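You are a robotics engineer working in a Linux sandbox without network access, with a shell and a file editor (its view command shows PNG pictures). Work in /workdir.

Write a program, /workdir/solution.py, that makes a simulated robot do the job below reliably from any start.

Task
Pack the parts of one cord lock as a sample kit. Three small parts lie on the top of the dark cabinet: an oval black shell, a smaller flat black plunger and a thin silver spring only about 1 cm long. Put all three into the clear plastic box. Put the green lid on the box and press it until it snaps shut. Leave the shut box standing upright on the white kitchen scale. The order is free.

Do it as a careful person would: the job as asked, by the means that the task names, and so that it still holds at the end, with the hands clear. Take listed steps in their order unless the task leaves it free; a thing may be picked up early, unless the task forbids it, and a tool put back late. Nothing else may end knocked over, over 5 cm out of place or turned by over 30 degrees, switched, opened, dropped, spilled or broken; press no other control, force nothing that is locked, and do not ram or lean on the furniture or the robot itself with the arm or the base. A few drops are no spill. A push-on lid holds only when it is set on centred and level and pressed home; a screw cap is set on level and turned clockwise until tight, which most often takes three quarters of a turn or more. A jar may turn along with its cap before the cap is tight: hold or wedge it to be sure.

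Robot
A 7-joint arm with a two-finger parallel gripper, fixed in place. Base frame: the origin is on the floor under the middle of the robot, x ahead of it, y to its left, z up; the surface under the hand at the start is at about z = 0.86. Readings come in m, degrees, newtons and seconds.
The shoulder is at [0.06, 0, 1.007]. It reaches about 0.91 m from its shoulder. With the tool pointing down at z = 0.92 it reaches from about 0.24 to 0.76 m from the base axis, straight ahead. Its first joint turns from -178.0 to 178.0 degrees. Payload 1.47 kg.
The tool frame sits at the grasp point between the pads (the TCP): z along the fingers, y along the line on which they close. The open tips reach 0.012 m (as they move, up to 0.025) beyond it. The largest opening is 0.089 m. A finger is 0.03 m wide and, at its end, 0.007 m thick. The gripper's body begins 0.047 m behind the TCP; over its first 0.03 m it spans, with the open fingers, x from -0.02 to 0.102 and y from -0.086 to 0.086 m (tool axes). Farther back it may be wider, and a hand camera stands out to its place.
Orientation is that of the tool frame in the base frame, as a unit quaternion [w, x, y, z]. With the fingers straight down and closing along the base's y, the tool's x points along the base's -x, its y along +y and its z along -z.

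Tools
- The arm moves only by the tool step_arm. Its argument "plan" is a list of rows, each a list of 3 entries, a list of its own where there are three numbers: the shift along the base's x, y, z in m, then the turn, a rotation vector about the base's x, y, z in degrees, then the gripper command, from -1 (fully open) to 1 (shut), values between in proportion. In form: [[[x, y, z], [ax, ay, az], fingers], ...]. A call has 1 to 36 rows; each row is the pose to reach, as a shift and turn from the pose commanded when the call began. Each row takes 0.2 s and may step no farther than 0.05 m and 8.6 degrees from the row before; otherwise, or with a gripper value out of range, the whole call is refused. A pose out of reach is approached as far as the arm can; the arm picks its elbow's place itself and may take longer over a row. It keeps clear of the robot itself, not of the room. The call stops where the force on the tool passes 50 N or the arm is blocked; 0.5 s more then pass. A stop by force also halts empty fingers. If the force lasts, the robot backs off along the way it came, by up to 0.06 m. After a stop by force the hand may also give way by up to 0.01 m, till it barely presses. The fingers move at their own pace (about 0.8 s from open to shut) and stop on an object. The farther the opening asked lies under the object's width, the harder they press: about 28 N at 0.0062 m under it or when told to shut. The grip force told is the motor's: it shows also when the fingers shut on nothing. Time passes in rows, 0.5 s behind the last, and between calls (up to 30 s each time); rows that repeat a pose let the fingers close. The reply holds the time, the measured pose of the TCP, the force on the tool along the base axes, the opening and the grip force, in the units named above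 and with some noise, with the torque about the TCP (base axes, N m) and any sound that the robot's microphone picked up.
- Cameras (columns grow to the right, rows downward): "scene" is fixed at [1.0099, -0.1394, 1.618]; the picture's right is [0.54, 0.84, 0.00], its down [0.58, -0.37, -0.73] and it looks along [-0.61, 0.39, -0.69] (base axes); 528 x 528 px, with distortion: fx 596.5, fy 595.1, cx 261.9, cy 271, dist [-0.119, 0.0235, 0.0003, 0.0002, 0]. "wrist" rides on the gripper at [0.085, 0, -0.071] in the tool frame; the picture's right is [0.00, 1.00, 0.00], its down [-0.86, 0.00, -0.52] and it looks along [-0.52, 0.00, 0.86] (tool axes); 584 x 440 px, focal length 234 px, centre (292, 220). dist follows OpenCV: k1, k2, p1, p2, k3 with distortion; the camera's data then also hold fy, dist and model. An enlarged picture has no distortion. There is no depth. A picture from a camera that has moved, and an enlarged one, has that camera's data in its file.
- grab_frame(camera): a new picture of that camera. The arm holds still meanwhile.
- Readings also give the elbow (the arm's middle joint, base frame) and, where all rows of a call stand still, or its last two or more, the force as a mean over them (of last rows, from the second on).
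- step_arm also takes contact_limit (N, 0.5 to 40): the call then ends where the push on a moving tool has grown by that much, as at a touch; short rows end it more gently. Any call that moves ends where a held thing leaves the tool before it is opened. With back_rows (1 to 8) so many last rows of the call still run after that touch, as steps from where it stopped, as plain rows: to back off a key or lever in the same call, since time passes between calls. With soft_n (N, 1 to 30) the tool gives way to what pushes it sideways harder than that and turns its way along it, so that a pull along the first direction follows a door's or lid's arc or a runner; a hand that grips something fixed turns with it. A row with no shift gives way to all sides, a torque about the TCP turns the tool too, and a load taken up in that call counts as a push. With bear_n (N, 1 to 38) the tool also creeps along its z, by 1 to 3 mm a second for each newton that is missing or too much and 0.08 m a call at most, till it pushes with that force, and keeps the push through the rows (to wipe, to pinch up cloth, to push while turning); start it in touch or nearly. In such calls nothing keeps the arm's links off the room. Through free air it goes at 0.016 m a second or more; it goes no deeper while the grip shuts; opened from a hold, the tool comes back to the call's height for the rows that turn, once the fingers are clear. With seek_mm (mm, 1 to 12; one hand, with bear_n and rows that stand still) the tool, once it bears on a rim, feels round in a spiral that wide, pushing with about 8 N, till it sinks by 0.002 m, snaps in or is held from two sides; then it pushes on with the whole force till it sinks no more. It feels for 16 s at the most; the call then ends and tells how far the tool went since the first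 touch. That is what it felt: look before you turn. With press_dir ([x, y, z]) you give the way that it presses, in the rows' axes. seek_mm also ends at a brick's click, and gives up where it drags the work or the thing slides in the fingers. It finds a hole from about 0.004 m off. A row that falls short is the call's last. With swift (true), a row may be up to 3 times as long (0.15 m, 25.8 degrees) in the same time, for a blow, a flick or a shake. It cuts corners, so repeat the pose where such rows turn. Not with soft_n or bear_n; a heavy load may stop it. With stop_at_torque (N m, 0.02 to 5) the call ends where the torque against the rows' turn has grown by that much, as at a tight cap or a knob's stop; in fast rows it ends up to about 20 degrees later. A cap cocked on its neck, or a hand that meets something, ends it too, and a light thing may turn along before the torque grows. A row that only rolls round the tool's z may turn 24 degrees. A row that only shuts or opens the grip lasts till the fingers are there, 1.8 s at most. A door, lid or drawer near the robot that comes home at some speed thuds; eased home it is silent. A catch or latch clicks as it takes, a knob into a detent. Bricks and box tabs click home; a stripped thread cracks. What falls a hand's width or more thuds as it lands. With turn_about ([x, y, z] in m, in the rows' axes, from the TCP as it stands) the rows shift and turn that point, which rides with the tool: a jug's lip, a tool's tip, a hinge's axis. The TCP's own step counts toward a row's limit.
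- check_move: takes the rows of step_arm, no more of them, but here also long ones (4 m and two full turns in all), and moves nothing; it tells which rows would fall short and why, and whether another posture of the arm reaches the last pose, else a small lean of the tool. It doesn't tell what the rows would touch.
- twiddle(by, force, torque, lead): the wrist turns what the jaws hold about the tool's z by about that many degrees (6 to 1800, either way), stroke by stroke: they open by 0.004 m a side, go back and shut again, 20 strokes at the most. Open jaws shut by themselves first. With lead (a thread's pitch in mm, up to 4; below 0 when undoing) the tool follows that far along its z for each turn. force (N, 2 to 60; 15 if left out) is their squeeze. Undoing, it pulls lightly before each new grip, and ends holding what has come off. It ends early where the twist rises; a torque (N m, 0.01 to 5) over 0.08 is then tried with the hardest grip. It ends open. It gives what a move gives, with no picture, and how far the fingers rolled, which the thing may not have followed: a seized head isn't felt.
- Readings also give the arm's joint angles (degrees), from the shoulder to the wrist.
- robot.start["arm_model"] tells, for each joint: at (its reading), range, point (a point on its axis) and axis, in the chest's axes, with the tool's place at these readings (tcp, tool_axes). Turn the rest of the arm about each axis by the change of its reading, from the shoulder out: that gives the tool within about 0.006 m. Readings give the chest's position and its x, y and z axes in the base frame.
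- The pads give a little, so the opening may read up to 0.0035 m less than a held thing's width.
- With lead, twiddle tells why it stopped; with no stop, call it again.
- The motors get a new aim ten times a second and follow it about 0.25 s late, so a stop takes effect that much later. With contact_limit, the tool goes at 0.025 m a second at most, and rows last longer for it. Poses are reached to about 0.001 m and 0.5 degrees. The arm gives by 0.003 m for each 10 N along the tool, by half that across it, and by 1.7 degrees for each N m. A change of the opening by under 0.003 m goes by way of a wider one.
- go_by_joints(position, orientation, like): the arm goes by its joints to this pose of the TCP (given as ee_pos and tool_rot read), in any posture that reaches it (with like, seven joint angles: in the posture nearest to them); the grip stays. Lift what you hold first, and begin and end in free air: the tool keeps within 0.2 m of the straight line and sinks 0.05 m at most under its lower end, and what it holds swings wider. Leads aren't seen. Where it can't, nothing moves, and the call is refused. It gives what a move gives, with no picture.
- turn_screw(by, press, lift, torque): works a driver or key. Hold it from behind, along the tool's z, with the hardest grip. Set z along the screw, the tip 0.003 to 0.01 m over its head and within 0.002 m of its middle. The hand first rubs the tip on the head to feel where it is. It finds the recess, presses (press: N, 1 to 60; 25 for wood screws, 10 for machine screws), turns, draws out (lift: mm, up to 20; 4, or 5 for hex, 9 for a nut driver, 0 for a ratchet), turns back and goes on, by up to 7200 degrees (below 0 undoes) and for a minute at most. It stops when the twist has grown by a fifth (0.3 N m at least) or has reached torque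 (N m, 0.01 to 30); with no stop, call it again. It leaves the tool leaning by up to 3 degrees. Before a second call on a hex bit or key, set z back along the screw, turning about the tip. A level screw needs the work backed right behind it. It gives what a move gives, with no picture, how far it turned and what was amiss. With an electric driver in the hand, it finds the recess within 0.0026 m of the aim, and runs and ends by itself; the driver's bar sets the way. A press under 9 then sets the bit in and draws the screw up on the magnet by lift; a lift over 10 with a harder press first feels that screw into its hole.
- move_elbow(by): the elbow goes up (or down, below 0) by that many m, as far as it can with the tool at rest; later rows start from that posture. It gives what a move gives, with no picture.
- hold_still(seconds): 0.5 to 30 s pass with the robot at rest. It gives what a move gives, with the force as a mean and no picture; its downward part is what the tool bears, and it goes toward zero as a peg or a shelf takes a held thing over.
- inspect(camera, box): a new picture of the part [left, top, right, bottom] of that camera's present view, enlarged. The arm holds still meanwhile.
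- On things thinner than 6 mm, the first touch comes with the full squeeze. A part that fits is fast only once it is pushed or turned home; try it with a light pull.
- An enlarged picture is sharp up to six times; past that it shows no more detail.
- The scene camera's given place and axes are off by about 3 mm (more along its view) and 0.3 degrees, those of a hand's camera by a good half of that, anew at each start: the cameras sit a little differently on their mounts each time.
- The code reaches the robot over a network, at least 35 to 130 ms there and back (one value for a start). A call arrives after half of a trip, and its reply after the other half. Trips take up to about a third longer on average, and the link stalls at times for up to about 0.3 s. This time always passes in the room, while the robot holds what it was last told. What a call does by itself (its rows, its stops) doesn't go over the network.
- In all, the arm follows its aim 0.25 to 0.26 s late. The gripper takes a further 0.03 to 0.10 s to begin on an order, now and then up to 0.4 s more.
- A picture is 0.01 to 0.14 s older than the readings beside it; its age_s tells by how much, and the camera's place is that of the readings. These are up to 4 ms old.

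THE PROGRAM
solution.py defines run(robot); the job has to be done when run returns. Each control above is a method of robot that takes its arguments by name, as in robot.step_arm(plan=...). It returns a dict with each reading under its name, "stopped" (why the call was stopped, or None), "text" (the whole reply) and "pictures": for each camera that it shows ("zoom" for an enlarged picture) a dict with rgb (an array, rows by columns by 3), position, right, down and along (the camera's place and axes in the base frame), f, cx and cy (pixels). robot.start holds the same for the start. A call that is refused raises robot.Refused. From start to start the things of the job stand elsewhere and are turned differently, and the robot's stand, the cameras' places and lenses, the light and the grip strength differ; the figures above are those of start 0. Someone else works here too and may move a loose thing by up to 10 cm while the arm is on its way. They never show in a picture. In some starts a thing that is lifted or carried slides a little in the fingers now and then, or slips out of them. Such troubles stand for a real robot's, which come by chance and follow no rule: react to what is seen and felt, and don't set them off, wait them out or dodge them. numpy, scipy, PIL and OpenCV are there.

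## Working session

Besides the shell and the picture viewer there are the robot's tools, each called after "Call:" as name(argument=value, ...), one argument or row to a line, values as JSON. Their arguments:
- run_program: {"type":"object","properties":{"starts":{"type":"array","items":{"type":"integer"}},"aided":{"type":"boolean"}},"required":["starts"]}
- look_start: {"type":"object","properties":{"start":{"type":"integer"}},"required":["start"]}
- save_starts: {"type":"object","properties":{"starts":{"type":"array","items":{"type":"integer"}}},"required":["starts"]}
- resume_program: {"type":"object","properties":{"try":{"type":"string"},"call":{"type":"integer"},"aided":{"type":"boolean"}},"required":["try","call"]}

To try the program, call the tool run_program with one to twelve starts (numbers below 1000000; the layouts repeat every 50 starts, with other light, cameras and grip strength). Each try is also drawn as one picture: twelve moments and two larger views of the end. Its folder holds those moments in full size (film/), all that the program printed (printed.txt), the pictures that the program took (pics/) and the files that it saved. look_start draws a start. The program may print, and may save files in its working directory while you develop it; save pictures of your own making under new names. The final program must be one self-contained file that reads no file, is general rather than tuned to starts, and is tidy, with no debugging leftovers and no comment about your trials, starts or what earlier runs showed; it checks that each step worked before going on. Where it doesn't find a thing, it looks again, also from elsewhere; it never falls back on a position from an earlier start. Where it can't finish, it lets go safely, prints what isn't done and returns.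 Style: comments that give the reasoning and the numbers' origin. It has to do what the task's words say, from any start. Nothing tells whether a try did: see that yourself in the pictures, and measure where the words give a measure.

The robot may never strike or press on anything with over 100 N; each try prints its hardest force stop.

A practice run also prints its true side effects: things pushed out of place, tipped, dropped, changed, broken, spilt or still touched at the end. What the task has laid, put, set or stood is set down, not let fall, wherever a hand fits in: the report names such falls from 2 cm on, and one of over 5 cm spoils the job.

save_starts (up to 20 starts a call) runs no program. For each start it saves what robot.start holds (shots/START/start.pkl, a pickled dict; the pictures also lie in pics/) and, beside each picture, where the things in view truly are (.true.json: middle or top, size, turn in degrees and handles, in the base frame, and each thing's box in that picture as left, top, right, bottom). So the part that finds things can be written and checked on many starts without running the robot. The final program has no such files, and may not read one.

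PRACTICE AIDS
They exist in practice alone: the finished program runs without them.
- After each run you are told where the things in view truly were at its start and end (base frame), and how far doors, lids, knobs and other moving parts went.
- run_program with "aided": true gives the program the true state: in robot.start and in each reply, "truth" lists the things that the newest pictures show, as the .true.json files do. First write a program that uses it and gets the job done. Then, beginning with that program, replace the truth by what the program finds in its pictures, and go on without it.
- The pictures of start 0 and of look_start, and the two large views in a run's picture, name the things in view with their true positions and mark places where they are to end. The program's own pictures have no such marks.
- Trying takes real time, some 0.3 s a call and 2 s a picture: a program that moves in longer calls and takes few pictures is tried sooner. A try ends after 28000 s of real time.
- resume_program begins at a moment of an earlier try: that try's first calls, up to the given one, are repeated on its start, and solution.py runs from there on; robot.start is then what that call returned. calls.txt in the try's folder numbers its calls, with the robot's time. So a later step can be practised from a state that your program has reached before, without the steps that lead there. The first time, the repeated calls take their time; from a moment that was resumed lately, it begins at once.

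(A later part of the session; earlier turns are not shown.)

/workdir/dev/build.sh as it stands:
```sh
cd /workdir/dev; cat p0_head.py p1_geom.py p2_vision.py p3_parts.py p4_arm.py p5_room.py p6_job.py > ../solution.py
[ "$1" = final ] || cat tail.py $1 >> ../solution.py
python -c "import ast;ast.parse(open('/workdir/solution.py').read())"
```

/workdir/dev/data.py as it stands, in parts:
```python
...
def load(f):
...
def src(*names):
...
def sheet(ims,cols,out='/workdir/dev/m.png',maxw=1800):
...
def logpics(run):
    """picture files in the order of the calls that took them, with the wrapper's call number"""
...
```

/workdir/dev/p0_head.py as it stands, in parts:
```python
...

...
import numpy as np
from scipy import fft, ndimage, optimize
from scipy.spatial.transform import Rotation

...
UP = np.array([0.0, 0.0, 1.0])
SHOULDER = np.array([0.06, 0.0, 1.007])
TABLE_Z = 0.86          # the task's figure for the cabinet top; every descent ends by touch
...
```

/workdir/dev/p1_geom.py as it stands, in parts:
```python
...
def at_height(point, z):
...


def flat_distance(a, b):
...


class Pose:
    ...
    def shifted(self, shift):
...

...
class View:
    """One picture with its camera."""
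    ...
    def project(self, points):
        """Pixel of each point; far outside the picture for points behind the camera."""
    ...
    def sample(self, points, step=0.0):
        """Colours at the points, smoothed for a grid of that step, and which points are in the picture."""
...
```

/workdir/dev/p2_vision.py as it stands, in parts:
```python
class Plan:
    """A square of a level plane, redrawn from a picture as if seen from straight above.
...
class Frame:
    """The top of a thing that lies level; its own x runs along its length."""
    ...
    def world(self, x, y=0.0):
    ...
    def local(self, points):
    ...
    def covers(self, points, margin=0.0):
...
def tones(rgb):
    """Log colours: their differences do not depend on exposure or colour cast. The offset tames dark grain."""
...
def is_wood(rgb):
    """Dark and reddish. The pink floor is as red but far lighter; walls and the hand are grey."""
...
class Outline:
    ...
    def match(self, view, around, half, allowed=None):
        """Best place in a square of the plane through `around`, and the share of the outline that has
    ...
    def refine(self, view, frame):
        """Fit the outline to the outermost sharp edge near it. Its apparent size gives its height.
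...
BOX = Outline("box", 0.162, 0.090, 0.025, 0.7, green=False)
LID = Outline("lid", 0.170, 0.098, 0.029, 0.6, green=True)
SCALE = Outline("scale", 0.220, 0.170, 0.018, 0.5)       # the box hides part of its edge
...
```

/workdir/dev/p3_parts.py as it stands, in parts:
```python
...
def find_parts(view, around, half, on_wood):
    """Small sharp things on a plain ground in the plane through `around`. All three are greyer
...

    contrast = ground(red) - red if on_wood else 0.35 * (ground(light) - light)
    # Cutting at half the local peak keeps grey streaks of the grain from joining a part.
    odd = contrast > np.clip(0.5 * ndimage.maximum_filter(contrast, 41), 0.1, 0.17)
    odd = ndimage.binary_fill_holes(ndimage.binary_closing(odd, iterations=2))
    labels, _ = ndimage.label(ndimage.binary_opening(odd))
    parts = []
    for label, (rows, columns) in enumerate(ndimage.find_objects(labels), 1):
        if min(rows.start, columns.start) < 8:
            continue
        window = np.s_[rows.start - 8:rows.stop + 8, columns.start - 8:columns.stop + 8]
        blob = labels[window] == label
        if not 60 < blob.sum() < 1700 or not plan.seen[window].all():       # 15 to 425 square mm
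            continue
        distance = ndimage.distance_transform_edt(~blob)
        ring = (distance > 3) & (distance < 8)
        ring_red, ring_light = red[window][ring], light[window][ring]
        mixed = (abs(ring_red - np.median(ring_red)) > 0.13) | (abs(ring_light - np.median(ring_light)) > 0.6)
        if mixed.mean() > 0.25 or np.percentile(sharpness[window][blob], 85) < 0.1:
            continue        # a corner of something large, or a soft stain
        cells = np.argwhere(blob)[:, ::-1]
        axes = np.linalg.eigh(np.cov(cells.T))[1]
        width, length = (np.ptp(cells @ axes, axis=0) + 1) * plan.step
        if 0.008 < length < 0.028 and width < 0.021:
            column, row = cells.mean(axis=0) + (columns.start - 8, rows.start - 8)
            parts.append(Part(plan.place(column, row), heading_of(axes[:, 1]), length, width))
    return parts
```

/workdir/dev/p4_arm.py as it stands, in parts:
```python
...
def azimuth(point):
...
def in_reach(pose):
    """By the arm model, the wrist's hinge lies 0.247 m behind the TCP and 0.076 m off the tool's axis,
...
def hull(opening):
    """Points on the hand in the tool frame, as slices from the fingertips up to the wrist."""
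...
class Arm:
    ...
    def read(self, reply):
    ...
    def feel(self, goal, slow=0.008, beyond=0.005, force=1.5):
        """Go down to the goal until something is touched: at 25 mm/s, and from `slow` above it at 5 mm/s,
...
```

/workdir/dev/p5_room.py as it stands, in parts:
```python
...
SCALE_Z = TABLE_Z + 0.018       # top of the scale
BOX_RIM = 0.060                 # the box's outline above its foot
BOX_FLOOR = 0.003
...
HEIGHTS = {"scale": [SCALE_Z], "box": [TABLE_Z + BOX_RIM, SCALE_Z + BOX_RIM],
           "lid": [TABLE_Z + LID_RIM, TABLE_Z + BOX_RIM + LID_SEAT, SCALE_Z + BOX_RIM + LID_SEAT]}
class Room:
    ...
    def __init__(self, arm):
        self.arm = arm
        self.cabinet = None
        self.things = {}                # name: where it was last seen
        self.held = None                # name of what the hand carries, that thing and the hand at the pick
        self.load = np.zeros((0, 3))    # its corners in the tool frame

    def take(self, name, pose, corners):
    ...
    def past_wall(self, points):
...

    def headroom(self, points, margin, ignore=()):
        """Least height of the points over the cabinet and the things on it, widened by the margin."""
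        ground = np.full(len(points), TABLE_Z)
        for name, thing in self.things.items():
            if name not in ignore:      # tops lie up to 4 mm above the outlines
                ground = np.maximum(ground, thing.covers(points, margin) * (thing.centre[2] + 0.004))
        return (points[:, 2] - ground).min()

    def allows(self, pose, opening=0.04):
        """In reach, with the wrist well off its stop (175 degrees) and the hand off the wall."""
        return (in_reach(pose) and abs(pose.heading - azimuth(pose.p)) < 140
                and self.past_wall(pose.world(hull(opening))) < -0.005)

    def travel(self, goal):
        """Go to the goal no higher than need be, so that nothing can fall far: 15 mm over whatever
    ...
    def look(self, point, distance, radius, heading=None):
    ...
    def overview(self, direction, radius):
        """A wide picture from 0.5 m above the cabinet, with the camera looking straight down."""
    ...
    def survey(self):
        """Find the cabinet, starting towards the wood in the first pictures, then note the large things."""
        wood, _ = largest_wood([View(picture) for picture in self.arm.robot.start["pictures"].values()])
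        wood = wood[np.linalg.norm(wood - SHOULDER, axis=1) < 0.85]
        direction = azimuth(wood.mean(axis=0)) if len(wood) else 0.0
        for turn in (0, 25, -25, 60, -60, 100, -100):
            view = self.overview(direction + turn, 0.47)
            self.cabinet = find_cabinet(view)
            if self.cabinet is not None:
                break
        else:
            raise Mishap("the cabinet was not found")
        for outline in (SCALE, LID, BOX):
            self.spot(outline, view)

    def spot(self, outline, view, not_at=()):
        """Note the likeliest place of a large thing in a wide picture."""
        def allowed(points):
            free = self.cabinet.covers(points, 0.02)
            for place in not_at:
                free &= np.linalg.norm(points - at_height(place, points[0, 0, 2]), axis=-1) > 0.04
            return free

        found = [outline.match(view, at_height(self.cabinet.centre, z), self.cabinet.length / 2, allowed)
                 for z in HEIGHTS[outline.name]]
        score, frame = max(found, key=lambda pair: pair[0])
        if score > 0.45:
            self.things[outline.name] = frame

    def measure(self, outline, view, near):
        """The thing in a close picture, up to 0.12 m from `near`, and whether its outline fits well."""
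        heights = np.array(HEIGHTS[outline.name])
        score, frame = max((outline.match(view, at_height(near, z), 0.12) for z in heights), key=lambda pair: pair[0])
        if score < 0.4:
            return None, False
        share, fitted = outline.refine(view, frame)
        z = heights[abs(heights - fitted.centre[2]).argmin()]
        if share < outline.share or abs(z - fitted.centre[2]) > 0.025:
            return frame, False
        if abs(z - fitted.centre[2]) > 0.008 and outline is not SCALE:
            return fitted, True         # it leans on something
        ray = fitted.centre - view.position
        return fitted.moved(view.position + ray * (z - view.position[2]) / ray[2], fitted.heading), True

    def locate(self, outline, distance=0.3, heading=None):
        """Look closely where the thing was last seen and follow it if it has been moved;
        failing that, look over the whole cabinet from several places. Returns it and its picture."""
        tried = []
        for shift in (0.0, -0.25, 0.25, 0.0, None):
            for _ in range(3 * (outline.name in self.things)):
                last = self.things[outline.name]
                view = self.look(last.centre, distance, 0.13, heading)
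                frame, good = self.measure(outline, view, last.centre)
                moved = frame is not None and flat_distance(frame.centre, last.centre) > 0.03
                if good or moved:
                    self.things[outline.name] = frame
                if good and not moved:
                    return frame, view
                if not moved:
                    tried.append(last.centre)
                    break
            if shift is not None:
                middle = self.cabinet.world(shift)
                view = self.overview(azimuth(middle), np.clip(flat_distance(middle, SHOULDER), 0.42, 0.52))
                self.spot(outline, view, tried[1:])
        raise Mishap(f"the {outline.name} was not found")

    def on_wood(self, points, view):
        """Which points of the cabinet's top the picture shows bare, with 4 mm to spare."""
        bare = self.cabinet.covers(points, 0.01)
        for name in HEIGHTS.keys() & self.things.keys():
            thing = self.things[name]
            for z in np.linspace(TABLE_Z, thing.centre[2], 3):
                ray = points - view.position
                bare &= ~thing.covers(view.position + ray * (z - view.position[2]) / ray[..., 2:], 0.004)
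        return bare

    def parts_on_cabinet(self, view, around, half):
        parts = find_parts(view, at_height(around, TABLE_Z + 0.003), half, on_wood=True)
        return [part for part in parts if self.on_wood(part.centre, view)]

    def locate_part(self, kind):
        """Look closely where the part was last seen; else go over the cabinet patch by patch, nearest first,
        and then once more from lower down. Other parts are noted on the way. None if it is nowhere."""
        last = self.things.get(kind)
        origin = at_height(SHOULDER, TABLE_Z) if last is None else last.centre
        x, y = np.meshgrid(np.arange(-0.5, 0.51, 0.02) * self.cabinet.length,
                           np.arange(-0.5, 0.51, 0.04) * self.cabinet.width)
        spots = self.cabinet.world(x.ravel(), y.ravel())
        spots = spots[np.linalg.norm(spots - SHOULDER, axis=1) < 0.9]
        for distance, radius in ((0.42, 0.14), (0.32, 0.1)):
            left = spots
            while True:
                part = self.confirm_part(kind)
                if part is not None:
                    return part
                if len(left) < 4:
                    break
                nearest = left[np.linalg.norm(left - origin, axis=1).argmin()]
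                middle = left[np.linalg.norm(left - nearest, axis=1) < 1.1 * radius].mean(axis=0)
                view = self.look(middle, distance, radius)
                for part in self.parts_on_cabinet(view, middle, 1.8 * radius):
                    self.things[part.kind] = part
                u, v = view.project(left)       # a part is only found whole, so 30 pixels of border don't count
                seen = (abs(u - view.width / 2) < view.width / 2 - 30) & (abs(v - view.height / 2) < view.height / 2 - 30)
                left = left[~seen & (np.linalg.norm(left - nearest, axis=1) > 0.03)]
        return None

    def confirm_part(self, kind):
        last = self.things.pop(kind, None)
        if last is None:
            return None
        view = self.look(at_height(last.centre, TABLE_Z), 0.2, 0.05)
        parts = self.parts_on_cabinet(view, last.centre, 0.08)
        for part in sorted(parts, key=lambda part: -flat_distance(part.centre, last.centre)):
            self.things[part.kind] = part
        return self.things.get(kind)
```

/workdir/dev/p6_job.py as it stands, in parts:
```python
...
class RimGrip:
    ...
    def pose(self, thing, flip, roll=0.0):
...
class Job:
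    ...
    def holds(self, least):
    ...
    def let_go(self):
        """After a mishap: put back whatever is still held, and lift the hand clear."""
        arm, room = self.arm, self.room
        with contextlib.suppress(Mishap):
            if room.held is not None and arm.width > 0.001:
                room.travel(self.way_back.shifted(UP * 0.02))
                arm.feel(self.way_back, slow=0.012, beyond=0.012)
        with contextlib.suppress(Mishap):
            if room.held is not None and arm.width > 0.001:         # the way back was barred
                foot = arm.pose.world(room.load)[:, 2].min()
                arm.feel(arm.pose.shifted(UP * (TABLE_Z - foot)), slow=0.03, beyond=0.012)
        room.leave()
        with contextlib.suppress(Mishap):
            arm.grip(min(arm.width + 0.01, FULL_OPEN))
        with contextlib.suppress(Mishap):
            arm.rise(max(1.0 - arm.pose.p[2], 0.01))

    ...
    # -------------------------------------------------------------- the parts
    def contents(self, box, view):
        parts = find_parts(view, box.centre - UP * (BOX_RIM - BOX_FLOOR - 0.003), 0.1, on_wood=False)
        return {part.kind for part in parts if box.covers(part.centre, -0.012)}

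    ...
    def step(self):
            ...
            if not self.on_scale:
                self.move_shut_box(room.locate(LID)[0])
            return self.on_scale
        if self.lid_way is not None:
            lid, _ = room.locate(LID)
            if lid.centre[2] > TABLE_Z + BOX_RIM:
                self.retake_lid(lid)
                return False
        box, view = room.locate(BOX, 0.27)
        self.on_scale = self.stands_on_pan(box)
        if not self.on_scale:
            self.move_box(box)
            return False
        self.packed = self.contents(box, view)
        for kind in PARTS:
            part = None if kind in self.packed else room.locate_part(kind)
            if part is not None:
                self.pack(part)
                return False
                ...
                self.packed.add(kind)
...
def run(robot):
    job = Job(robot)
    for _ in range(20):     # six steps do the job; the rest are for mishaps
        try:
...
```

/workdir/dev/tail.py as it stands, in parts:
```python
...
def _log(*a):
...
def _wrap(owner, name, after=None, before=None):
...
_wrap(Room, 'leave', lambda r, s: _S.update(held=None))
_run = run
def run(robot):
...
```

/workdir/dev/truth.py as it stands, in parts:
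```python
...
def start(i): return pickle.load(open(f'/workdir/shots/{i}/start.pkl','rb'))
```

View /workdir/dev/m.png

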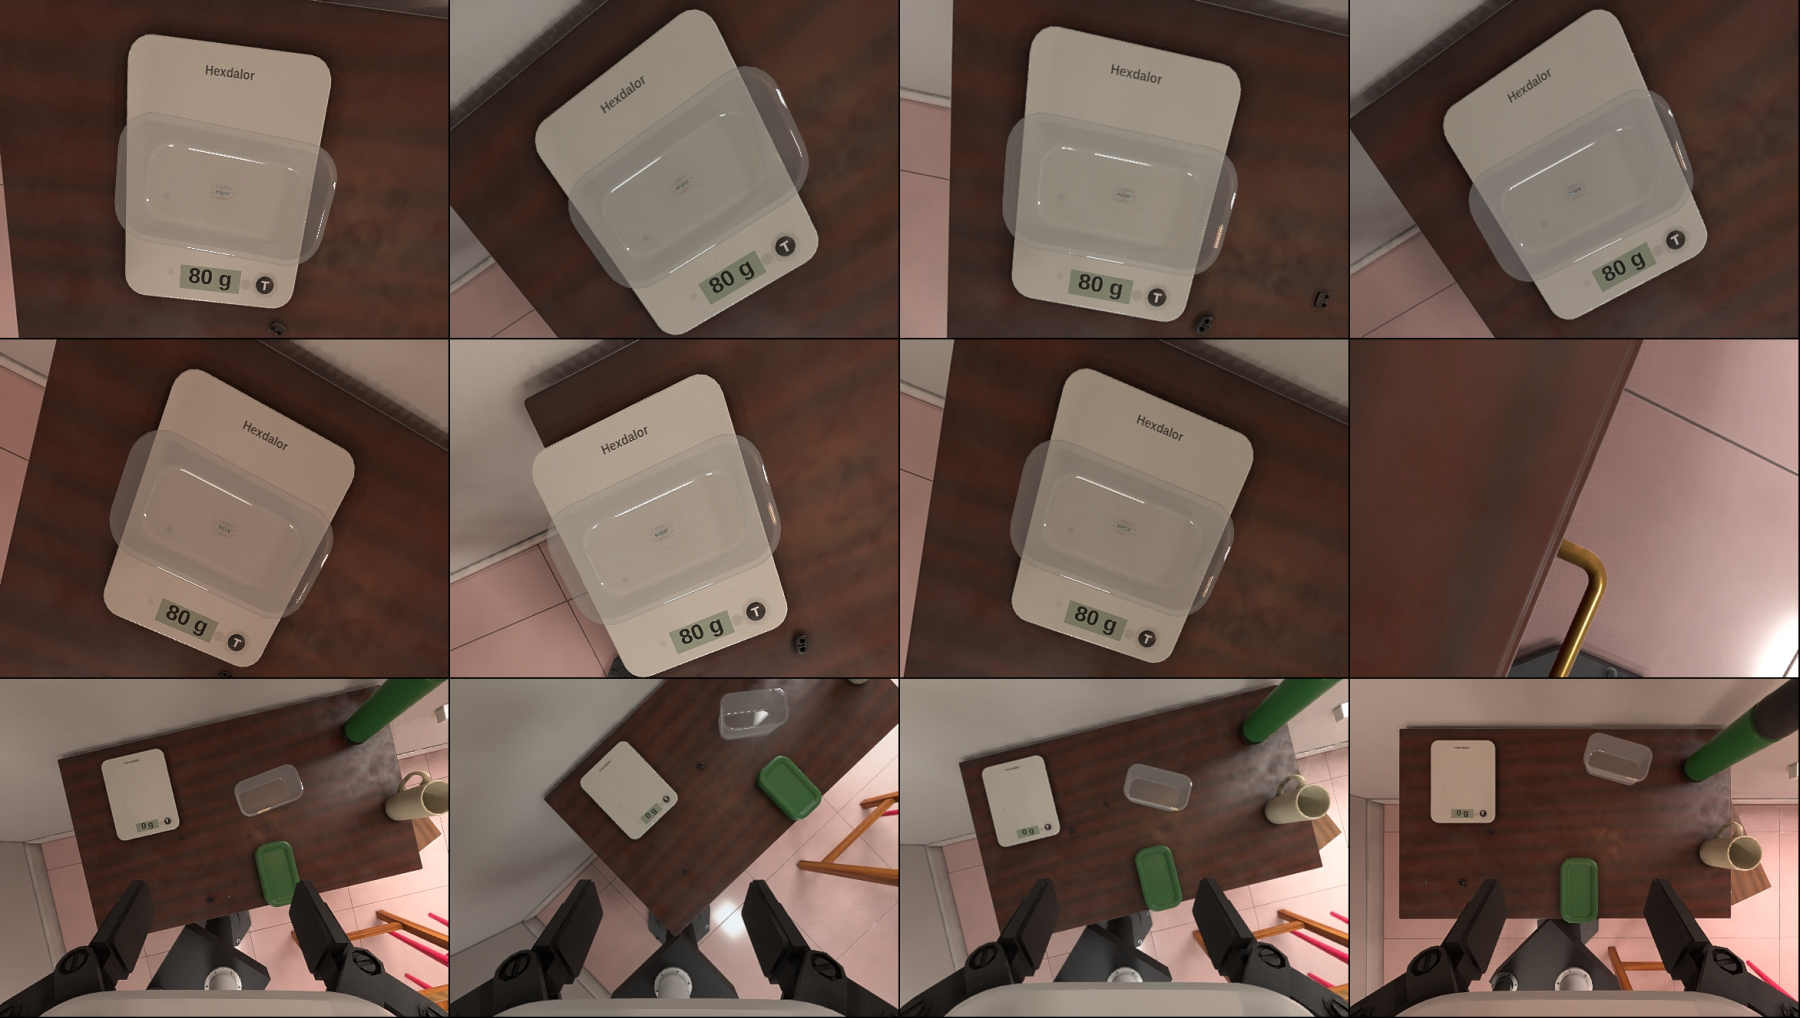

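```bash
cd /workdir/runs; grep -v "match " 027_start1/log.txt | sed -n 14,32p | cut -c1-170; echo; grep -v "match " 027_start2/log.txt | awk '/FETCH_LID/{f=1} f' | grep -v "parts *$" | cut -c1-170 | head -70; echo; grep -v "match " 027_start7/log.txt | awk '/FETCH_LID/{f=1} f' | head -24 | cut -c1-170
```

```text
[ 21  44.6]   part_grip (0.3121,0.1630,0.8850) h57.1 p0.0 r0.0 open 0.029 skew -90
[ 23  51.4]   feel -0.2 xy err 0.5 at (0.3122,0.1626,0.8848) h57.2 p0.1 r-0.1 w 0.0291
[ 24  52.9]   grip 0.0000 -> 0.012
[ 27  64.4]   STOP stopped in row 23: the held thing left the tool; the commanded pose is now the measured one
[ 27  64.4] MISHAP the arm stopped in row 23: the held thing left the tool
[ 27  64.4] LET_GO 
[ 28  65.9]   grip 0.0101 -> 0.0103
[ 31  71.0]   refine box 0.95 (0.3840,0.4904,0.9402) h1.5 162.0x90.0  err along -0.9 across 2.4 yaw -0.5 tilt 0 z [0.878, 0.939]
[ 31  71.0] contents set()
[ 33  73.6]   parts
[ 35  76.4]   parts
[ 37  79.0]   parts
[ 39  82.8]   parts
[ 41  86.3]   parts [shell (0.5376,0.2028,0.8630) h-168.0 22.4x16.1 err along 0.2 across -0.9 yaw 3.0 t] [plunger (0.5225,0.2851,0.8630) h49.4 17.2x12.9 err along 0.6 acr
[ 43  90.5]   parts
[ 45  94.9]   parts [shell (0.5384,0.2045,0.8630) h-169.2 22.8x16.0 err along -0.9 across -2.3 yaw 1.8 ] [plunger (0.5240,0.2863,0.8630) h-139.8 16.8x12.0 err along -2.1 
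[ 47  98.7]   parts
[ 49 103.4]   parts
[ 51 107.8]   parts

[350 727.9] FETCH_LID 
[352 731.4]   refine box 0.98 (0.5950,-0.3534,0.9429) h90.1 162.0x90.0  err along -2.5 across -2.0 yaw 0.1 tilt 0 z [0.878, 0.939]
[354 735.7]   refine lid 1.00 (0.3031,-0.6583,0.8877) h-0.1 170.0x98.0  err along 3.1 across -2.3 yaw -0.1 tilt 0 z [0.87, 0.887]
[356 745.7]   feel -0.3 xy err 0.6 at (0.3036,-0.6166,0.9077) h-180.0 p0.1 r0.1 w 0.03
[358 748.6]   grip 0.0000 -> 0.0122
[358 748.6] PUT_LID 
[360 751.6]   STOP stopped in row 5: the held thing left the tool; the commanded pose is now the measured one
[360 751.6] MISHAP the arm stopped in row 5: the held thing left the tool
[360 751.6] LET_GO 
[361 753.0]   grip 0.0100 -> 0.01
[364 759.9]   refine lid 1.00 (0.3316,-0.6293,0.8881) h7.1 170.0x98.0  err along 3.2 across -2.7 yaw 0.1 tilt 0 z [0.87, 0.887]
[366 763.6]   refine box 0.99 (0.5960,-0.3512,0.9428) h90.1 162.0x90.0  err along -0.3 across -3.0 yaw 0.1 tilt 0 z [0.878, 0.939]
[366 763.6] contents {'plunger', 'shell'}
[392 816.6]   parts [spring (0.2851,-0.0866,0.8630) h112.6 16.9x4.3 err along 364.0 across 186.3 yaw 22]
[398 824.9]   parts [spring (0.3592,-0.0958,0.8630) h113.1 16.5x4.8 err along 328.0 across 118.4 yaw 23]
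[430 881.2] FETCH_LID 
[432 884.9]   refine box 0.99 (0.5950,-0.3532,0.9431) h90.1 162.0x90.0  err along -2.2 across -2.0 yaw 0.1 tilt 0 z [0.878, 0.939]
[434 889.0]   refine lid 1.00 (0.3313,-0.6291,0.8884) h7.1 170.0x98.0  err along 3.0 across -2.5 yaw 0.1 tilt 0 z [0.87, 0.887]
[436 898.9]   feel -0.1 xy err 0.4 at (0.3257,-0.5876,0.9079) h-173.3 p0.1 r0.0 w 0.03
[438 901.8]   grip 0.0000 -> 0.012
[438 901.8] PUT_LID 
[441 908.3]   refine lid 0.86 (0.5988,-0.3594,0.9745) h89.5 170.0x98.0  err along -3.4 across -2.8 yaw -0.5 tilt 0 z [0.956, 0.974]
[443 914.7]   feel 8.3 xy err 0.1 at (0.5476,-0.3478,0.9768) h-89.8 p0.2 r0.0 w 0.012
[444 916.2]   grip 0.0220 -> 0.022
[445 917.6]   lid-box u 1.0 v 4.0 z 36 tilt 9 yaw 0.0
[445 917.6] PUSH_LID 
[449 927.2]   HEARD snap
[449 927.2]   lid-box u 0.0 v 0.0 z 31 tilt 0 yaw 0.0
[449 927.2] PRESS_LID 
[451 934.2]   feel -2.1 xy err 0.1 at (0.5951,-0.3532,0.9674) h-93.8 p0.1 r-0.2 w 0.0003
[454 939.0]   refine lid 1.00 (0.6007,-0.3505,0.9470) h90.2 170.0x98.0  err along -0.5 across -3.7 yaw 0.2 tilt 0 z [0.93, 0.947]
[456 941.0]   refine scale 0.73 (0.5918,-0.3459,0.8877) h-0.1 220.0x170.0  err along 1.8 across 0.1 yaw -0.1 tilt 0 z [0.86, 0.878]
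[456 941.0] END real 729

[628 1301.5] FETCH_LID 
[630 1306.7]   refine box 0.73 (0.6352,0.2181,0.9414) h87.0 162.0x90.0  err along 8.1 across -0.8 yaw -0.0 tilt 0 z [0.878, 0.939]
[632 1311.1]   refine lid 0.97 (0.3526,-0.1025,0.8848) h0.2 170.0x98.0  err along 2.6 across 0.5 yaw 0.2 tilt 0 z [0.87, 0.887]
[634 1318.5]   feel -0.2 xy err 0.9 at (0.3530,-0.0598,0.9078) h0.5 p-0.1 r-0.1 w 0.03
[636 1321.4]   grip 0.0000 -> 0.012
[636 1321.4] PUT_LID 
[639 1328.3]   refine lid 0.84 (0.6358,0.2167,0.9718) h87.3 170.0x98.0  err along 1.8 across -0.7 yaw 0.3 tilt 0 z [0.956, 0.973]
[641 1332.5]   feel 18.4 xy err 0.8 at (0.5905,0.2218,0.9869) h87.2 p-0.1 r-0.1 w 0.012
[643 1336.4]   feel 18.4 xy err 0.3 at (0.5903,0.2228,0.9869) h87.2 p-0.1 r-0.1 w 0.012
[645 1340.7]   feel 18.0 xy err 0.2 at (0.5901,0.2196,0.9865) h87.2 p-0.2 r-0.2 w 0.012
[647 1344.9]   feel 18.1 xy err 0.3 at (0.5899,0.2238,0.9866) h87.2 p-0.2 r-0.2 w 0.012
[649 1349.3]   feel 18.1 xy err 0.3 at (0.5901,0.2182,0.9866) h87.2 p-0.2 r-0.2 w 0.012
[651 1353.7]   feel 18.3 xy err 1.0 at (0.5911,0.2258,0.9868) h87.2 p-0.2 r-0.2 w 0.012
[653 1358.2]   feel 18.3 xy err 0.7 at (0.5893,0.2174,0.9868) h87.2 p-0.1 r-0.1 w 0.012
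[653 1358.2] MISHAP the lid did not go down over the box
[653 1358.2] LET_GO 
[655 1367.4]   feel 0.8 xy err 0.6 at (0.3530,-0.0604,0.9088) h0.3 p-0.2 r-0.1 w 0.012
[656 1368.7]   feel 0.6 xy err 1.0 at (0.3535,-0.0605,0.9086) h0.3 p-0.1 r-0.1 w 0.012
[657 1370.1]   grip 0.0220 -> 0.0221
[660 1375.4]   refine lid 0.99 (0.3538,-0.1027,0.8852) h0.5 170.0x98.0  err along 2.8 across 0.3 yaw 0.5 tilt 0 z [0.87, 0.887]
[662 1379.5]   refine box 0.99 (0.6366,0.2114,0.9403) h87.1 162.0x90.0  err along 1.5 across -2.6 yaw 0.1 tilt 0 z [0.878, 0.939]
[662 1379.5] contents {'shell', 'plunger'}
[664 1383.5]   parts
[666 1386.9]   parts
```

```bash
cd /workdir; cat > dev/t_ref.py <<'E'
import sys,re; sys.path.insert(0,'/workdir/dev')
from data import *
exec(src('p0_head','p1_geom','p2_vision','p3_parts'))
def draw(view,outline,frame,img=None,col=(255,0,0)):
    img=view.rgb.copy() if img is None else img
    u,v=view.project(frame.world(outline.points.real,outline.points.imag))
    for a,b in zip(u,v): cv2.circle(img,(int(a),int(b)),1,col,-1)
    return img
if __name__=='__main__':
    ims=[]
    for run,n,c,h in [('027_start7',630,(0.6352,0.2181,0.938),87),('027_start0',28,(0.4669,0.5063,0.938),134)]:
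        v=View(load(logpics(run)[n]))
        s,f=BOX.match(v,np.array(c),0.12); s2,g=BOX.refine(v,f); print(s,f.centre,f.heading,s2,g.centre,g.heading)
        ims+=[draw(v,BOX,g,draw(v,BOX,f,col=(0,0,255)))]
    sheet(ims,2)
E
python dev/t_ref.py; grep -h "refine box" runs/027_start*/log.txt | awk '{for(i=1;i<=NF;i++) if($i=="box") print $(i+1)}' | sort | uniq -c | tr '\n' ' '
```

```text
0.6297316551208496 [0.6377 0.2131 0.938 ] 87 0.9897959183673469 [0.6349309  0.21166244 0.94040987] 87.00029222836588
0.6797385215759277 [0.4619 0.5088 0.938 ] 135 0.9795918367346939 [0.46194966 0.50762646 0.93935774] 134.11688048266754
      1 0.37       1 0.41       1 0.46       1 0.48       1 0.49       1 0.50       1 0.51       1 0.53       2 0.54       3 0.55       2 0.63       2 0.66       1 0.67       3 0.68       1 0.70       4 0.71       3 0.72       6 0.73       3 0.74       6 0.76       6 0.77      11 0.78       4 0.79       1 0.82       1 0.83       1 0.84       2 0.85       1 0.86       2 0.87       1 0.88       2 0.89       2 0.92       1 0.94       4 0.95       5 0.96       5 0.97      25 0.98      33 0.99      33 1.00 
```

View /workdir/dev/m.png

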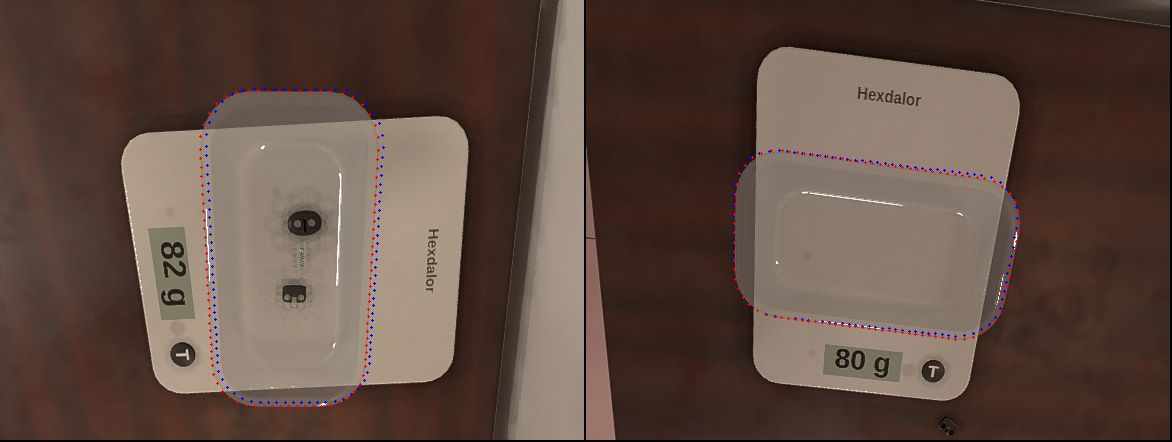

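```bash
cd /workdir; cat > dev/t_coil.py <<'E'
import sys,re; sys.path.insert(0,'/workdir/dev')
from data import *
exec(src('p0_head','p1_geom','p2_vision','p3_parts'))
rows=[];ims={0:[],1:[]}
for s in range(8):
    run=f'027_start{s}'; L=logpics(run); seen=[]
    for l in open(f'/workdir/runs/{run}/log.txt'):
        if '  parts' not in l: continue
        n=int(l[1:4])
        for m in re.finditer(r'\[spring \(([-\d.]+),([-\d.]+),[\d.]+\) h([-\d.]+) ([\d.]+)x([\d.]+) err along ([-\d.]+) across ([-\d.]+)',l):
            x,y,h,le,w,ea,ec=map(float,m.groups()); true=np.hypot(ea,ec)<8
            v=View(load(L[n])); px=np.linalg.norm(v.position-[x,y,0.863])/v.f*1000
            if px>0.42: continue
            if not true and any(np.hypot(x-a,y-b)<0.003 for a,b in seen): continue
            seen.append((x,y))
            f=Frame([x,y,0.863],h); X,Y=np.meshgrid(np.arange(-0.012,0.012,0.0002),np.arange(-0.008,0.008,0.0002))
            rgb,_=v.sample(f.world(X,Y)); t=tones(rgb).mean(-1)
            core=t[(abs(Y[:,0])<0.0011)][:,abs(X[0])<0.005].mean(0)
            coil=np.std(ndimage.gaussian_filter1d(core,0.8)-ndimage.gaussian_filter1d(core,4))
            rows.append((int(true),s,n,round(px,2),le,w,round(float(coil),3))); ims[int(true)].append(np.clip(rgb*1.6,0,255))
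for r in sorted(rows): print(*r,end=' | ')
sheet(ims[1]+ims[0][:40],12)
E
python dev/t_coil.py
```

```text
0 0 215 0.26 18.9 2.4 0.007 | 0 1 205 0.26 13.5 2.2 0.007 | 0 1 346 0.26 11.1 3.7 0.004 | 0 1 355 0.26 15.0 3.6 0.014 | 0 2 153 0.26 14.0 3.9 0.004 | 0 2 153 0.26 14.5 1.5 0.006 | 0 2 162 0.26 13.6 3.7 0.004 | 0 3 124 0.26 12.2 2.0 0.005 | 0 3 136 0.27 17.1 2.7 0.006 | 0 4 53 0.26 15.5 3.1 0.005 | 0 5 215 0.26 16.8 1.9 0.006 | 0 5 242 0.26 12.9 1.7 0.002 | 0 5 260 0.26 15.4 2.7 0.004 | 0 5 278 0.27 18.9 1.2 0.005 | 0 6 75 0.26 16.1 3.7 0.006 | 0 6 158 0.26 9.1 3.1 0.006 | 0 7 464 0.26 18.5 2.6 0.007 | 0 7 473 0.26 10.0 2.2 0.004 | 0 7 674 0.26 20.0 2.6 0.008 | 0 7 844 0.26 13.0 1.5 0.008 | 0 7 844 0.26 20.0 2.2 0.007 | 0 7 844 0.27 15.5 2.0 0.011 | 1 0 119 0.26 13.0 3.7 0.124 | 1 1 21 0.26 13.0 3.8 0.107 | 1 2 23 0.26 13.2 4.1 0.102 | 1 3 21 0.26 13.2 4.0 0.118 | 1 4 25 0.26 13.6 4.3 0.089 | 1 5 149 0.26 13.2 3.8 0.102 | 1 6 23 0.26 13.3 3.8 0.103 | 1 7 33 0.26 13.3 3.9 0.146 | 
```

View /workdir/dev/m.png

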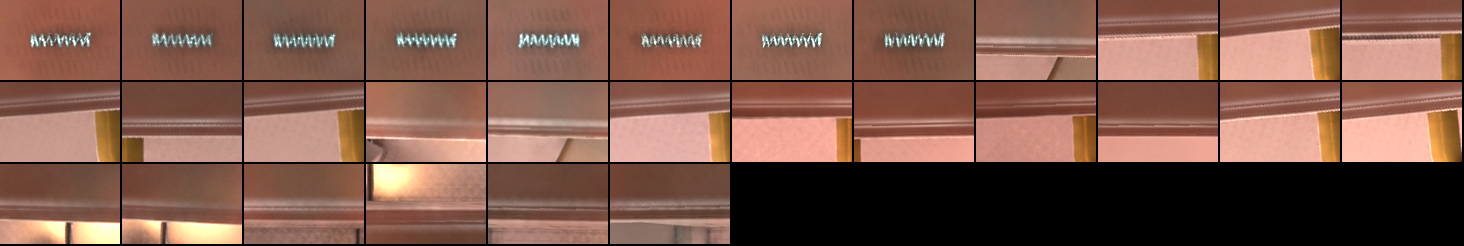

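```bash
cd /workdir/dev; python - <<'E'
s=open('p3_parts.py').read()
s=s.replace('''        if min(rows.start, columns.start) < 8:
            continue
        window = np.s_[rows.start - 8:rows.stop + 8, columns.start - 8:columns.stop + 8]
''','''        if min(rows.start, columns.start) < 14:
            continue
        window = np.s_[rows.start - 14:rows.stop + 14, columns.start - 14:columns.stop + 14]
''').replace("ring = (distance > 3) & (distance < 8)","ring = (distance > 3) & (distance < 14)").replace("(columns.start - 8, rows.start - 8)","(columns.start - 14, rows.start - 14)")
s+='''

def has_coils(view, part):
    """In a close picture the brightness along a spring ripples by 10 %, along a gleaming edge by 1 %."""
    x, y = np.meshgrid(np.arange(-0.005, 0.005, 0.0002), np.arange(-0.001, 0.0011, 0.0002))
    line = tones(view.sample(part.world(x, y))[0]).mean(axis=(0, 2))
    return np.std(ndimage.gaussian_filter1d(line, 0.8) - ndimage.gaussian_filter1d(line, 4)) > 0.035
'''
open('p3_parts.py','w').write(s)

s=open('p2_vision.py').read()
s+='''

def find_clutter(cabinet, overviews, others):
    """Points of the cabinet's top where something stands: no picture shows wood there. Glare, and the
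    stretched image of a tall thing, lie elsewhere in each picture and so drop out."""
    plans = [Plan(view, cabinet.centre, cabinet.length / 2 + 0.1, 0.005) for view in overviews + others]
    points = plans[0].points
    wood = np.any([is_wood(plan.rgb) & plan.seen for plan in plans], axis=0)
    # The open fingers hide what lies below row 255.
    shown = np.any([plan.seen & (view.project(points)[1] < 255) for plan, view in zip(plans, overviews)], axis=0)
    covered = shown & ~wood & cabinet.covers(points, -0.012)
    return points[ndimage.binary_opening(covered, np.ones((6, 6)))]        # 30 mm: larger than the parts
'''
open('p2_vision.py','w').write(s)

s=open('p5_room.py').read()
s=s.replace('''        self.things = {}                # name: where it was last seen
''','''        self.things = {}                # name: where it was last seen
        self.clutter = np.zeros((0, 3))     # points under whatever else stands on the cabinet
        self.no_parts = []              # spots that looked like a part from afar but were none
''')
s=s.replace('''    def headroom(self, points, margin, ignore=()):''','''    def near_clutter(self, points, margin):
        if not len(self.clutter):
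            return np.zeros(len(points), bool)
        return spatial.distance.cdist(points[:, :2], self.clutter[::3, :2]).min(axis=1) < margin

    def headroom(self, points, margin, ignore=()):''')
s=s.replace('''        ground = np.full(len(points), TABLE_Z)
''','''        ground = TABLE_Z + CLUTTER_HEIGHT * self.near_clutter(points, min(margin, 0.025))
''')
s=s.replace('''        """In reach, with the wrist well off its stop (175 degrees) and the hand off the wall."""
        return (in_reach(pose) and abs(pose.heading - azimuth(pose.p)) < 140
                and self.past_wall(pose.world(hull(opening))) < -0.005)
''','''        """In reach, with the wrist well off its stop (175 degrees) and the hand off the wall and the clutter."""
        if not in_reach(pose) or abs(pose.heading - azimuth(pose.p)) > 140:
            return False
        points = pose.world(hull(opening))
        low = points[points[:, 2] < TABLE_Z + CLUTTER_HEIGHT + 0.015]
        return self.past_wall(points) < -0.005 and not self.near_clutter(low, 0.025).any()
''')
s=s.replace('''BOX_RIM = 0.060 ''','''CLUTTER_HEIGHT = 0.28            # other things are taken to be as tall as a large flask
BOX_RIM = 0.060 ''')
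s=s.replace('''        for outline in (SCALE, LID, BOX):
            self.spot(outline, view)
''','''        for outline in (SCALE, LID, BOX):
            self.spot(outline, view)
        views = [view] + [self.overview_of(share * self.cabinet.length) for share in (0.33, -0.25)]
        self.clutter = find_clutter(self.cabinet, views, [View(self.arm.robot.start["pictures"]["scene"])])
        for thing in self.things.values():
            self.explain(thing)

    def overview_of(self, along):
        middle = self.cabinet.world(along)
        return self.overview(azimuth(middle), np.clip(flat_distance(middle, SHOULDER), 0.42, 0.52))

    def explain(self, thing):
        """What lies under a known thing, or is hidden by it, is no clutter."""
        self.clutter = self.clutter[~thing.covers(self.clutter, 0.045)]

    def may_be(self, outline, points):
        """Whether the thing's outline could be centred there: it is as high as what it stands on makes it."""
        free = self.cabinet.covers(points, 0.02)
        if outline is not SCALE and "scale" in self.things:
            z = points[0, 0, 2]
            if z > TABLE_Z + BOX_RIM + 0.012:
                free &= self.things["scale"].covers(points, 0.02)
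            elif z > TABLE_Z + BOX_RIM - 0.012:
                free &= ~self.things["scale"].covers(points)
        return free
''')
s=s.replace('''            free = self.cabinet.covers(points, 0.02)
            for place in not_at:''','''            free = self.may_be(outline, points)
            for place in not_at:''')
i=s.index("        heights = np.array(HEIGHTS[outline.name])"); j=s.index("        if share < outline.share or")
s=s[:i]+'''        heights, fits = np.array(HEIGHTS[outline.name]), []
        for z in heights:
            score, frame = outline.match(view, at_height(near, z), 0.12, lambda points: self.may_be(outline, points))
            if score > 0.4:
                fits.append((*outline.refine(view, frame), frame))
        if not fits:
            return None, False
        share, fitted, frame = max(fits, key=lambda fit: fit[0])
        z = heights[abs(heights - fitted.centre[2]).argmin()]
'''+s[j:]
s=s.replace('''                if good and not moved:
                    return frame, view''','''                if good and not moved:
                    self.explain(frame)
                    return frame, view''')
s=s.replace('''                middle = self.cabinet.world(shift)
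                view = self.overview(azimuth(middle), np.clip(flat_distance(middle, SHOULDER), 0.42, 0.52))
                self.spot(outline, view, tried[1:])''','''                self.spot(outline, self.overview_of(shift), tried[1:])''')
s=s.replace('''        return [part for part in parts if self.on_wood(part.centre, view)]''','''        return [part for part in parts
                if self.on_wood(part.centre, view) and not self.near_clutter(part.centre[None], 0.03)[0]]''')
s=s.replace('''        spots = spots[np.linalg.norm(spots - SHOULDER, axis=1) < 0.9]''','''        spots = spots[(np.linalg.norm(spots - SHOULDER, axis=1) < 0.86) & ~self.near_clutter(spots, 0.08)]''')
s=s.replace('''                for part in self.parts_on_cabinet(view, middle, 1.8 * radius):
                    self.things[part.kind] = part
''','''                for part in self.parts_on_cabinet(view, middle, 1.8 * radius):
                    if all(flat_distance(part.centre, spot) > 0.012 for spot in self.no_parts):
                        self.things[part.kind] = part
''')
s=s.replace('''        parts = self.parts_on_cabinet(view, last.centre, 0.08)
        for part in sorted(parts, key=lambda part: -flat_distance(part.centre, last.centre)):
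            self.things[part.kind] = part
''','''        for part in sorted(self.parts_on_cabinet(view, last.centre, 0.08),
                           key=lambda part: -flat_distance(part.centre, last.centre)):
            if part.kind != "spring" or has_coils(view, part):
                self.things[part.kind] = part
            else:
                self.no_parts.append(part.centre)
''')
open('p5_room.py','w').write(s)
s=open('p0_head.py').read().replace('ndimage, optimize','ndimage, optimize, spatial')
open('p0_head.py','w').write(s)

s=open('p6_job.py').read()
s=s.replace('''        with contextlib.suppress(Mishap):
            if room.held is not None and arm.width > 0.001:
                room.travel(self.way_back.shifted(UP * 0.02))
                arm.feel(self.way_back, slow=0.012, beyond=0.012)
        with contextlib.suppress(Mishap):
            if room.held is not None and arm.width > 0.001:         # the way back was barred
                foot = arm.pose.world(room.load)[:, 2].min()
                arm.feel(arm.pose.shifted(UP * (TABLE_Z - foot)), slow=0.03, beyond=0.012)
''','''        if room.held is not None:
            with contextlib.suppress(Mishap):
                self.holds(0.001)
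                room.travel(self.way_back.shifted(UP * 0.02))
            with contextlib.suppress(Mishap):       # down by touch, also if the way back was barred
                self.holds(0.001)
                foot = arm.pose.world(room.load)[:, 2].min()
                arm.feel(arm.pose.shifted(UP * (TABLE_Z - foot)), slow=0.025, beyond=0.012)
''')
s=s.replace('''    def contents(self, box, view):
        parts = find_parts(view, box.centre - UP * (BOX_RIM - BOX_FLOOR - 0.003), 0.1, on_wood=False)
''','''    def contents(self, box):
        floor = box.centre - UP * (BOX_RIM - BOX_FLOOR - 0.003)
        view = self.room.look(floor, 0.22, 0.06)
        parts = find_parts(view, floor, 0.1, on_wood=False)
''').replace("self.contents(box, view)","self.contents(box)").replace("box, view = room.locate(BOX, 0.27)","box, _ = room.locate(BOX, 0.27)")
s=s.replace('''        self.packed = self.contents(box)
''','''        self.packed = self.contents(box) | ({"spring"} & self.released)
''')
open('p6_job.py','w').write(s)
s=open('tail.py').read()
s=s.replace("_run = run","""def print(*a, **k):
    import builtins
    if 'file' in k: builtins.print(*a, **k)
    else:
        _log('PRINT', *a) if not a[0].startswith('Going') else None
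        if not a[0].startswith('Going'): builtins.print(*a)
def _clut(r, s):
    x, y = s.cabinet.local(s.clutter); lab = np.round(x / 0.05) * 100 + np.round(y / 0.05)
    _log('clutter', len(x), sorted({(round(a / 0.05) * 5, round(b / 0.05) * 5) for a, b in zip(x, y)}))
_wrap(Room, 'survey', _clut)
_run = run""")
open('tail.py','w').write(s)
E
bash build.sh; cat > t_far.py <<'E'
import sys,re; sys.path.insert(0,'/workdir/dev')
from data import *
exec(src('p0_head','p1_geom','p2_vision','p3_parts'))
import collections; C=collections.Counter()
for s in range(8):
    run=f'027_start{s}'; L=logpics(run); k=0
    for l in open(f'/workdir/runs/{run}/log.txt'):
        if '  parts' not in l: continue
        n=int(l[1:4])
        for m in re.finditer(r'\[(\w+) \(([-\d.]+),([-\d.]+),[\d.]+\) h([-\d.]+) ([\d.]+)x([\d.]+) err along ([-\d.]+) across ([-\d.]+)',l):
            x,y,h,le,w,ea,ec=map(float,m.groups()[1:]); true=np.hypot(ea,ec)<10
            v=View(load(L[n])); P=find_parts(v,np.array([x,y,0.863]),0.05,True)
            got=any(flat_distance(p.centre,[x,y])<0.005 for p in P); C[m.group(1),bool(true),got]+=1
            if true and not got: print('lost',s,n,m.group(1))
print(sorted(C.items()))
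E
python t_far.py
```

```text
lost 0 119 shell
lost 0 143 plunger
lost 5 147 spring
lost 6 19 plunger
lost 7 85 plunger
[(('plunger', False, False), 2), (('plunger', False, True), 7), (('plunger', True, False), 3), (('plunger', True, True), 46), (('shell', False, False), 11), (('shell', False, True), 15), (('shell', True, False), 1), (('shell', True, True), 37), (('spring', False, False), 104), (('spring', False, True), 72), (('spring', True, False), 1), (('spring', True, True), 15)]
```

```bash
cd /workdir/dev; sed -i "s/if true and not got: print('lost',s,n,m.group(1))/if true and not got: print('lost',s,n,m.group(1),np.round(v.project(np.array([x,y,0.863]))))\n            if got and not true and m.group(1)!='spring' and ims.__len__()<24: ims.append(Plan(v,[x,y,0.863],0.03,0.0005).rgb)/; s/^import collections;/ims=[]; import collections;/" t_far.py; echo "sheet(ims,12)" >> t_far.py; python t_far.py | head -5; sed -i 's/view.width \/ 2 - 30/view.width \/ 2 - 40/; s/view.height \/ 2 - 30/view.height \/ 2 - 40/; s/so 30 pixels/so 40 pixels/' p5_room.py; bash build.sh
```

```text
lost 0 119 shell [ 82. 284.]
lost 0 143 plunger [ 25. 251.]
lost 5 147 spring [147.  20.]
lost 6 19 plunger [111.  31.]
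lost 7 85 plunger [362. 410.]
```

View /workdir/dev/m.png

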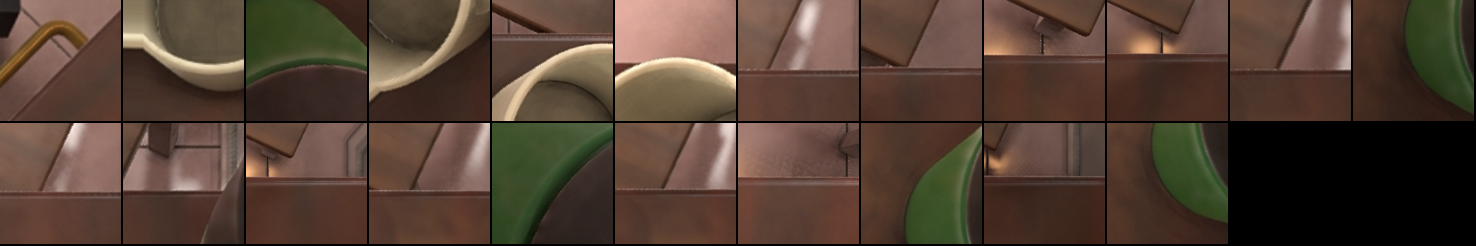

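```bash
cd /workdir/dev; sed -i 's/bare = self.cabinet.covers(points, 0.01)/bare = self.cabinet.covers(points, -0.005)/' p5_room.py; sed -i 's/for _ in range(20):/for _ in range(12):/' p6_job.py; bash build.sh; cat > sum.sh <<'E'
# usage: sum.sh RUNPREFIX
for d in /workdir/runs/$1_start*; do echo "== $(basename $d) $(tail -2 $d/log.txt | tr '\n' ' ' | cut -c1-60) $(grep -c . $d/log.txt)"; grep "MISHAP\|TRUTH\|Error" $d/log.txt | sed 's/the arm stopped in//; s/MISHAP//; s/  */ /g' | cut -c1-110 | head -${2:-6}; done
E
```

```text
(no output)
```

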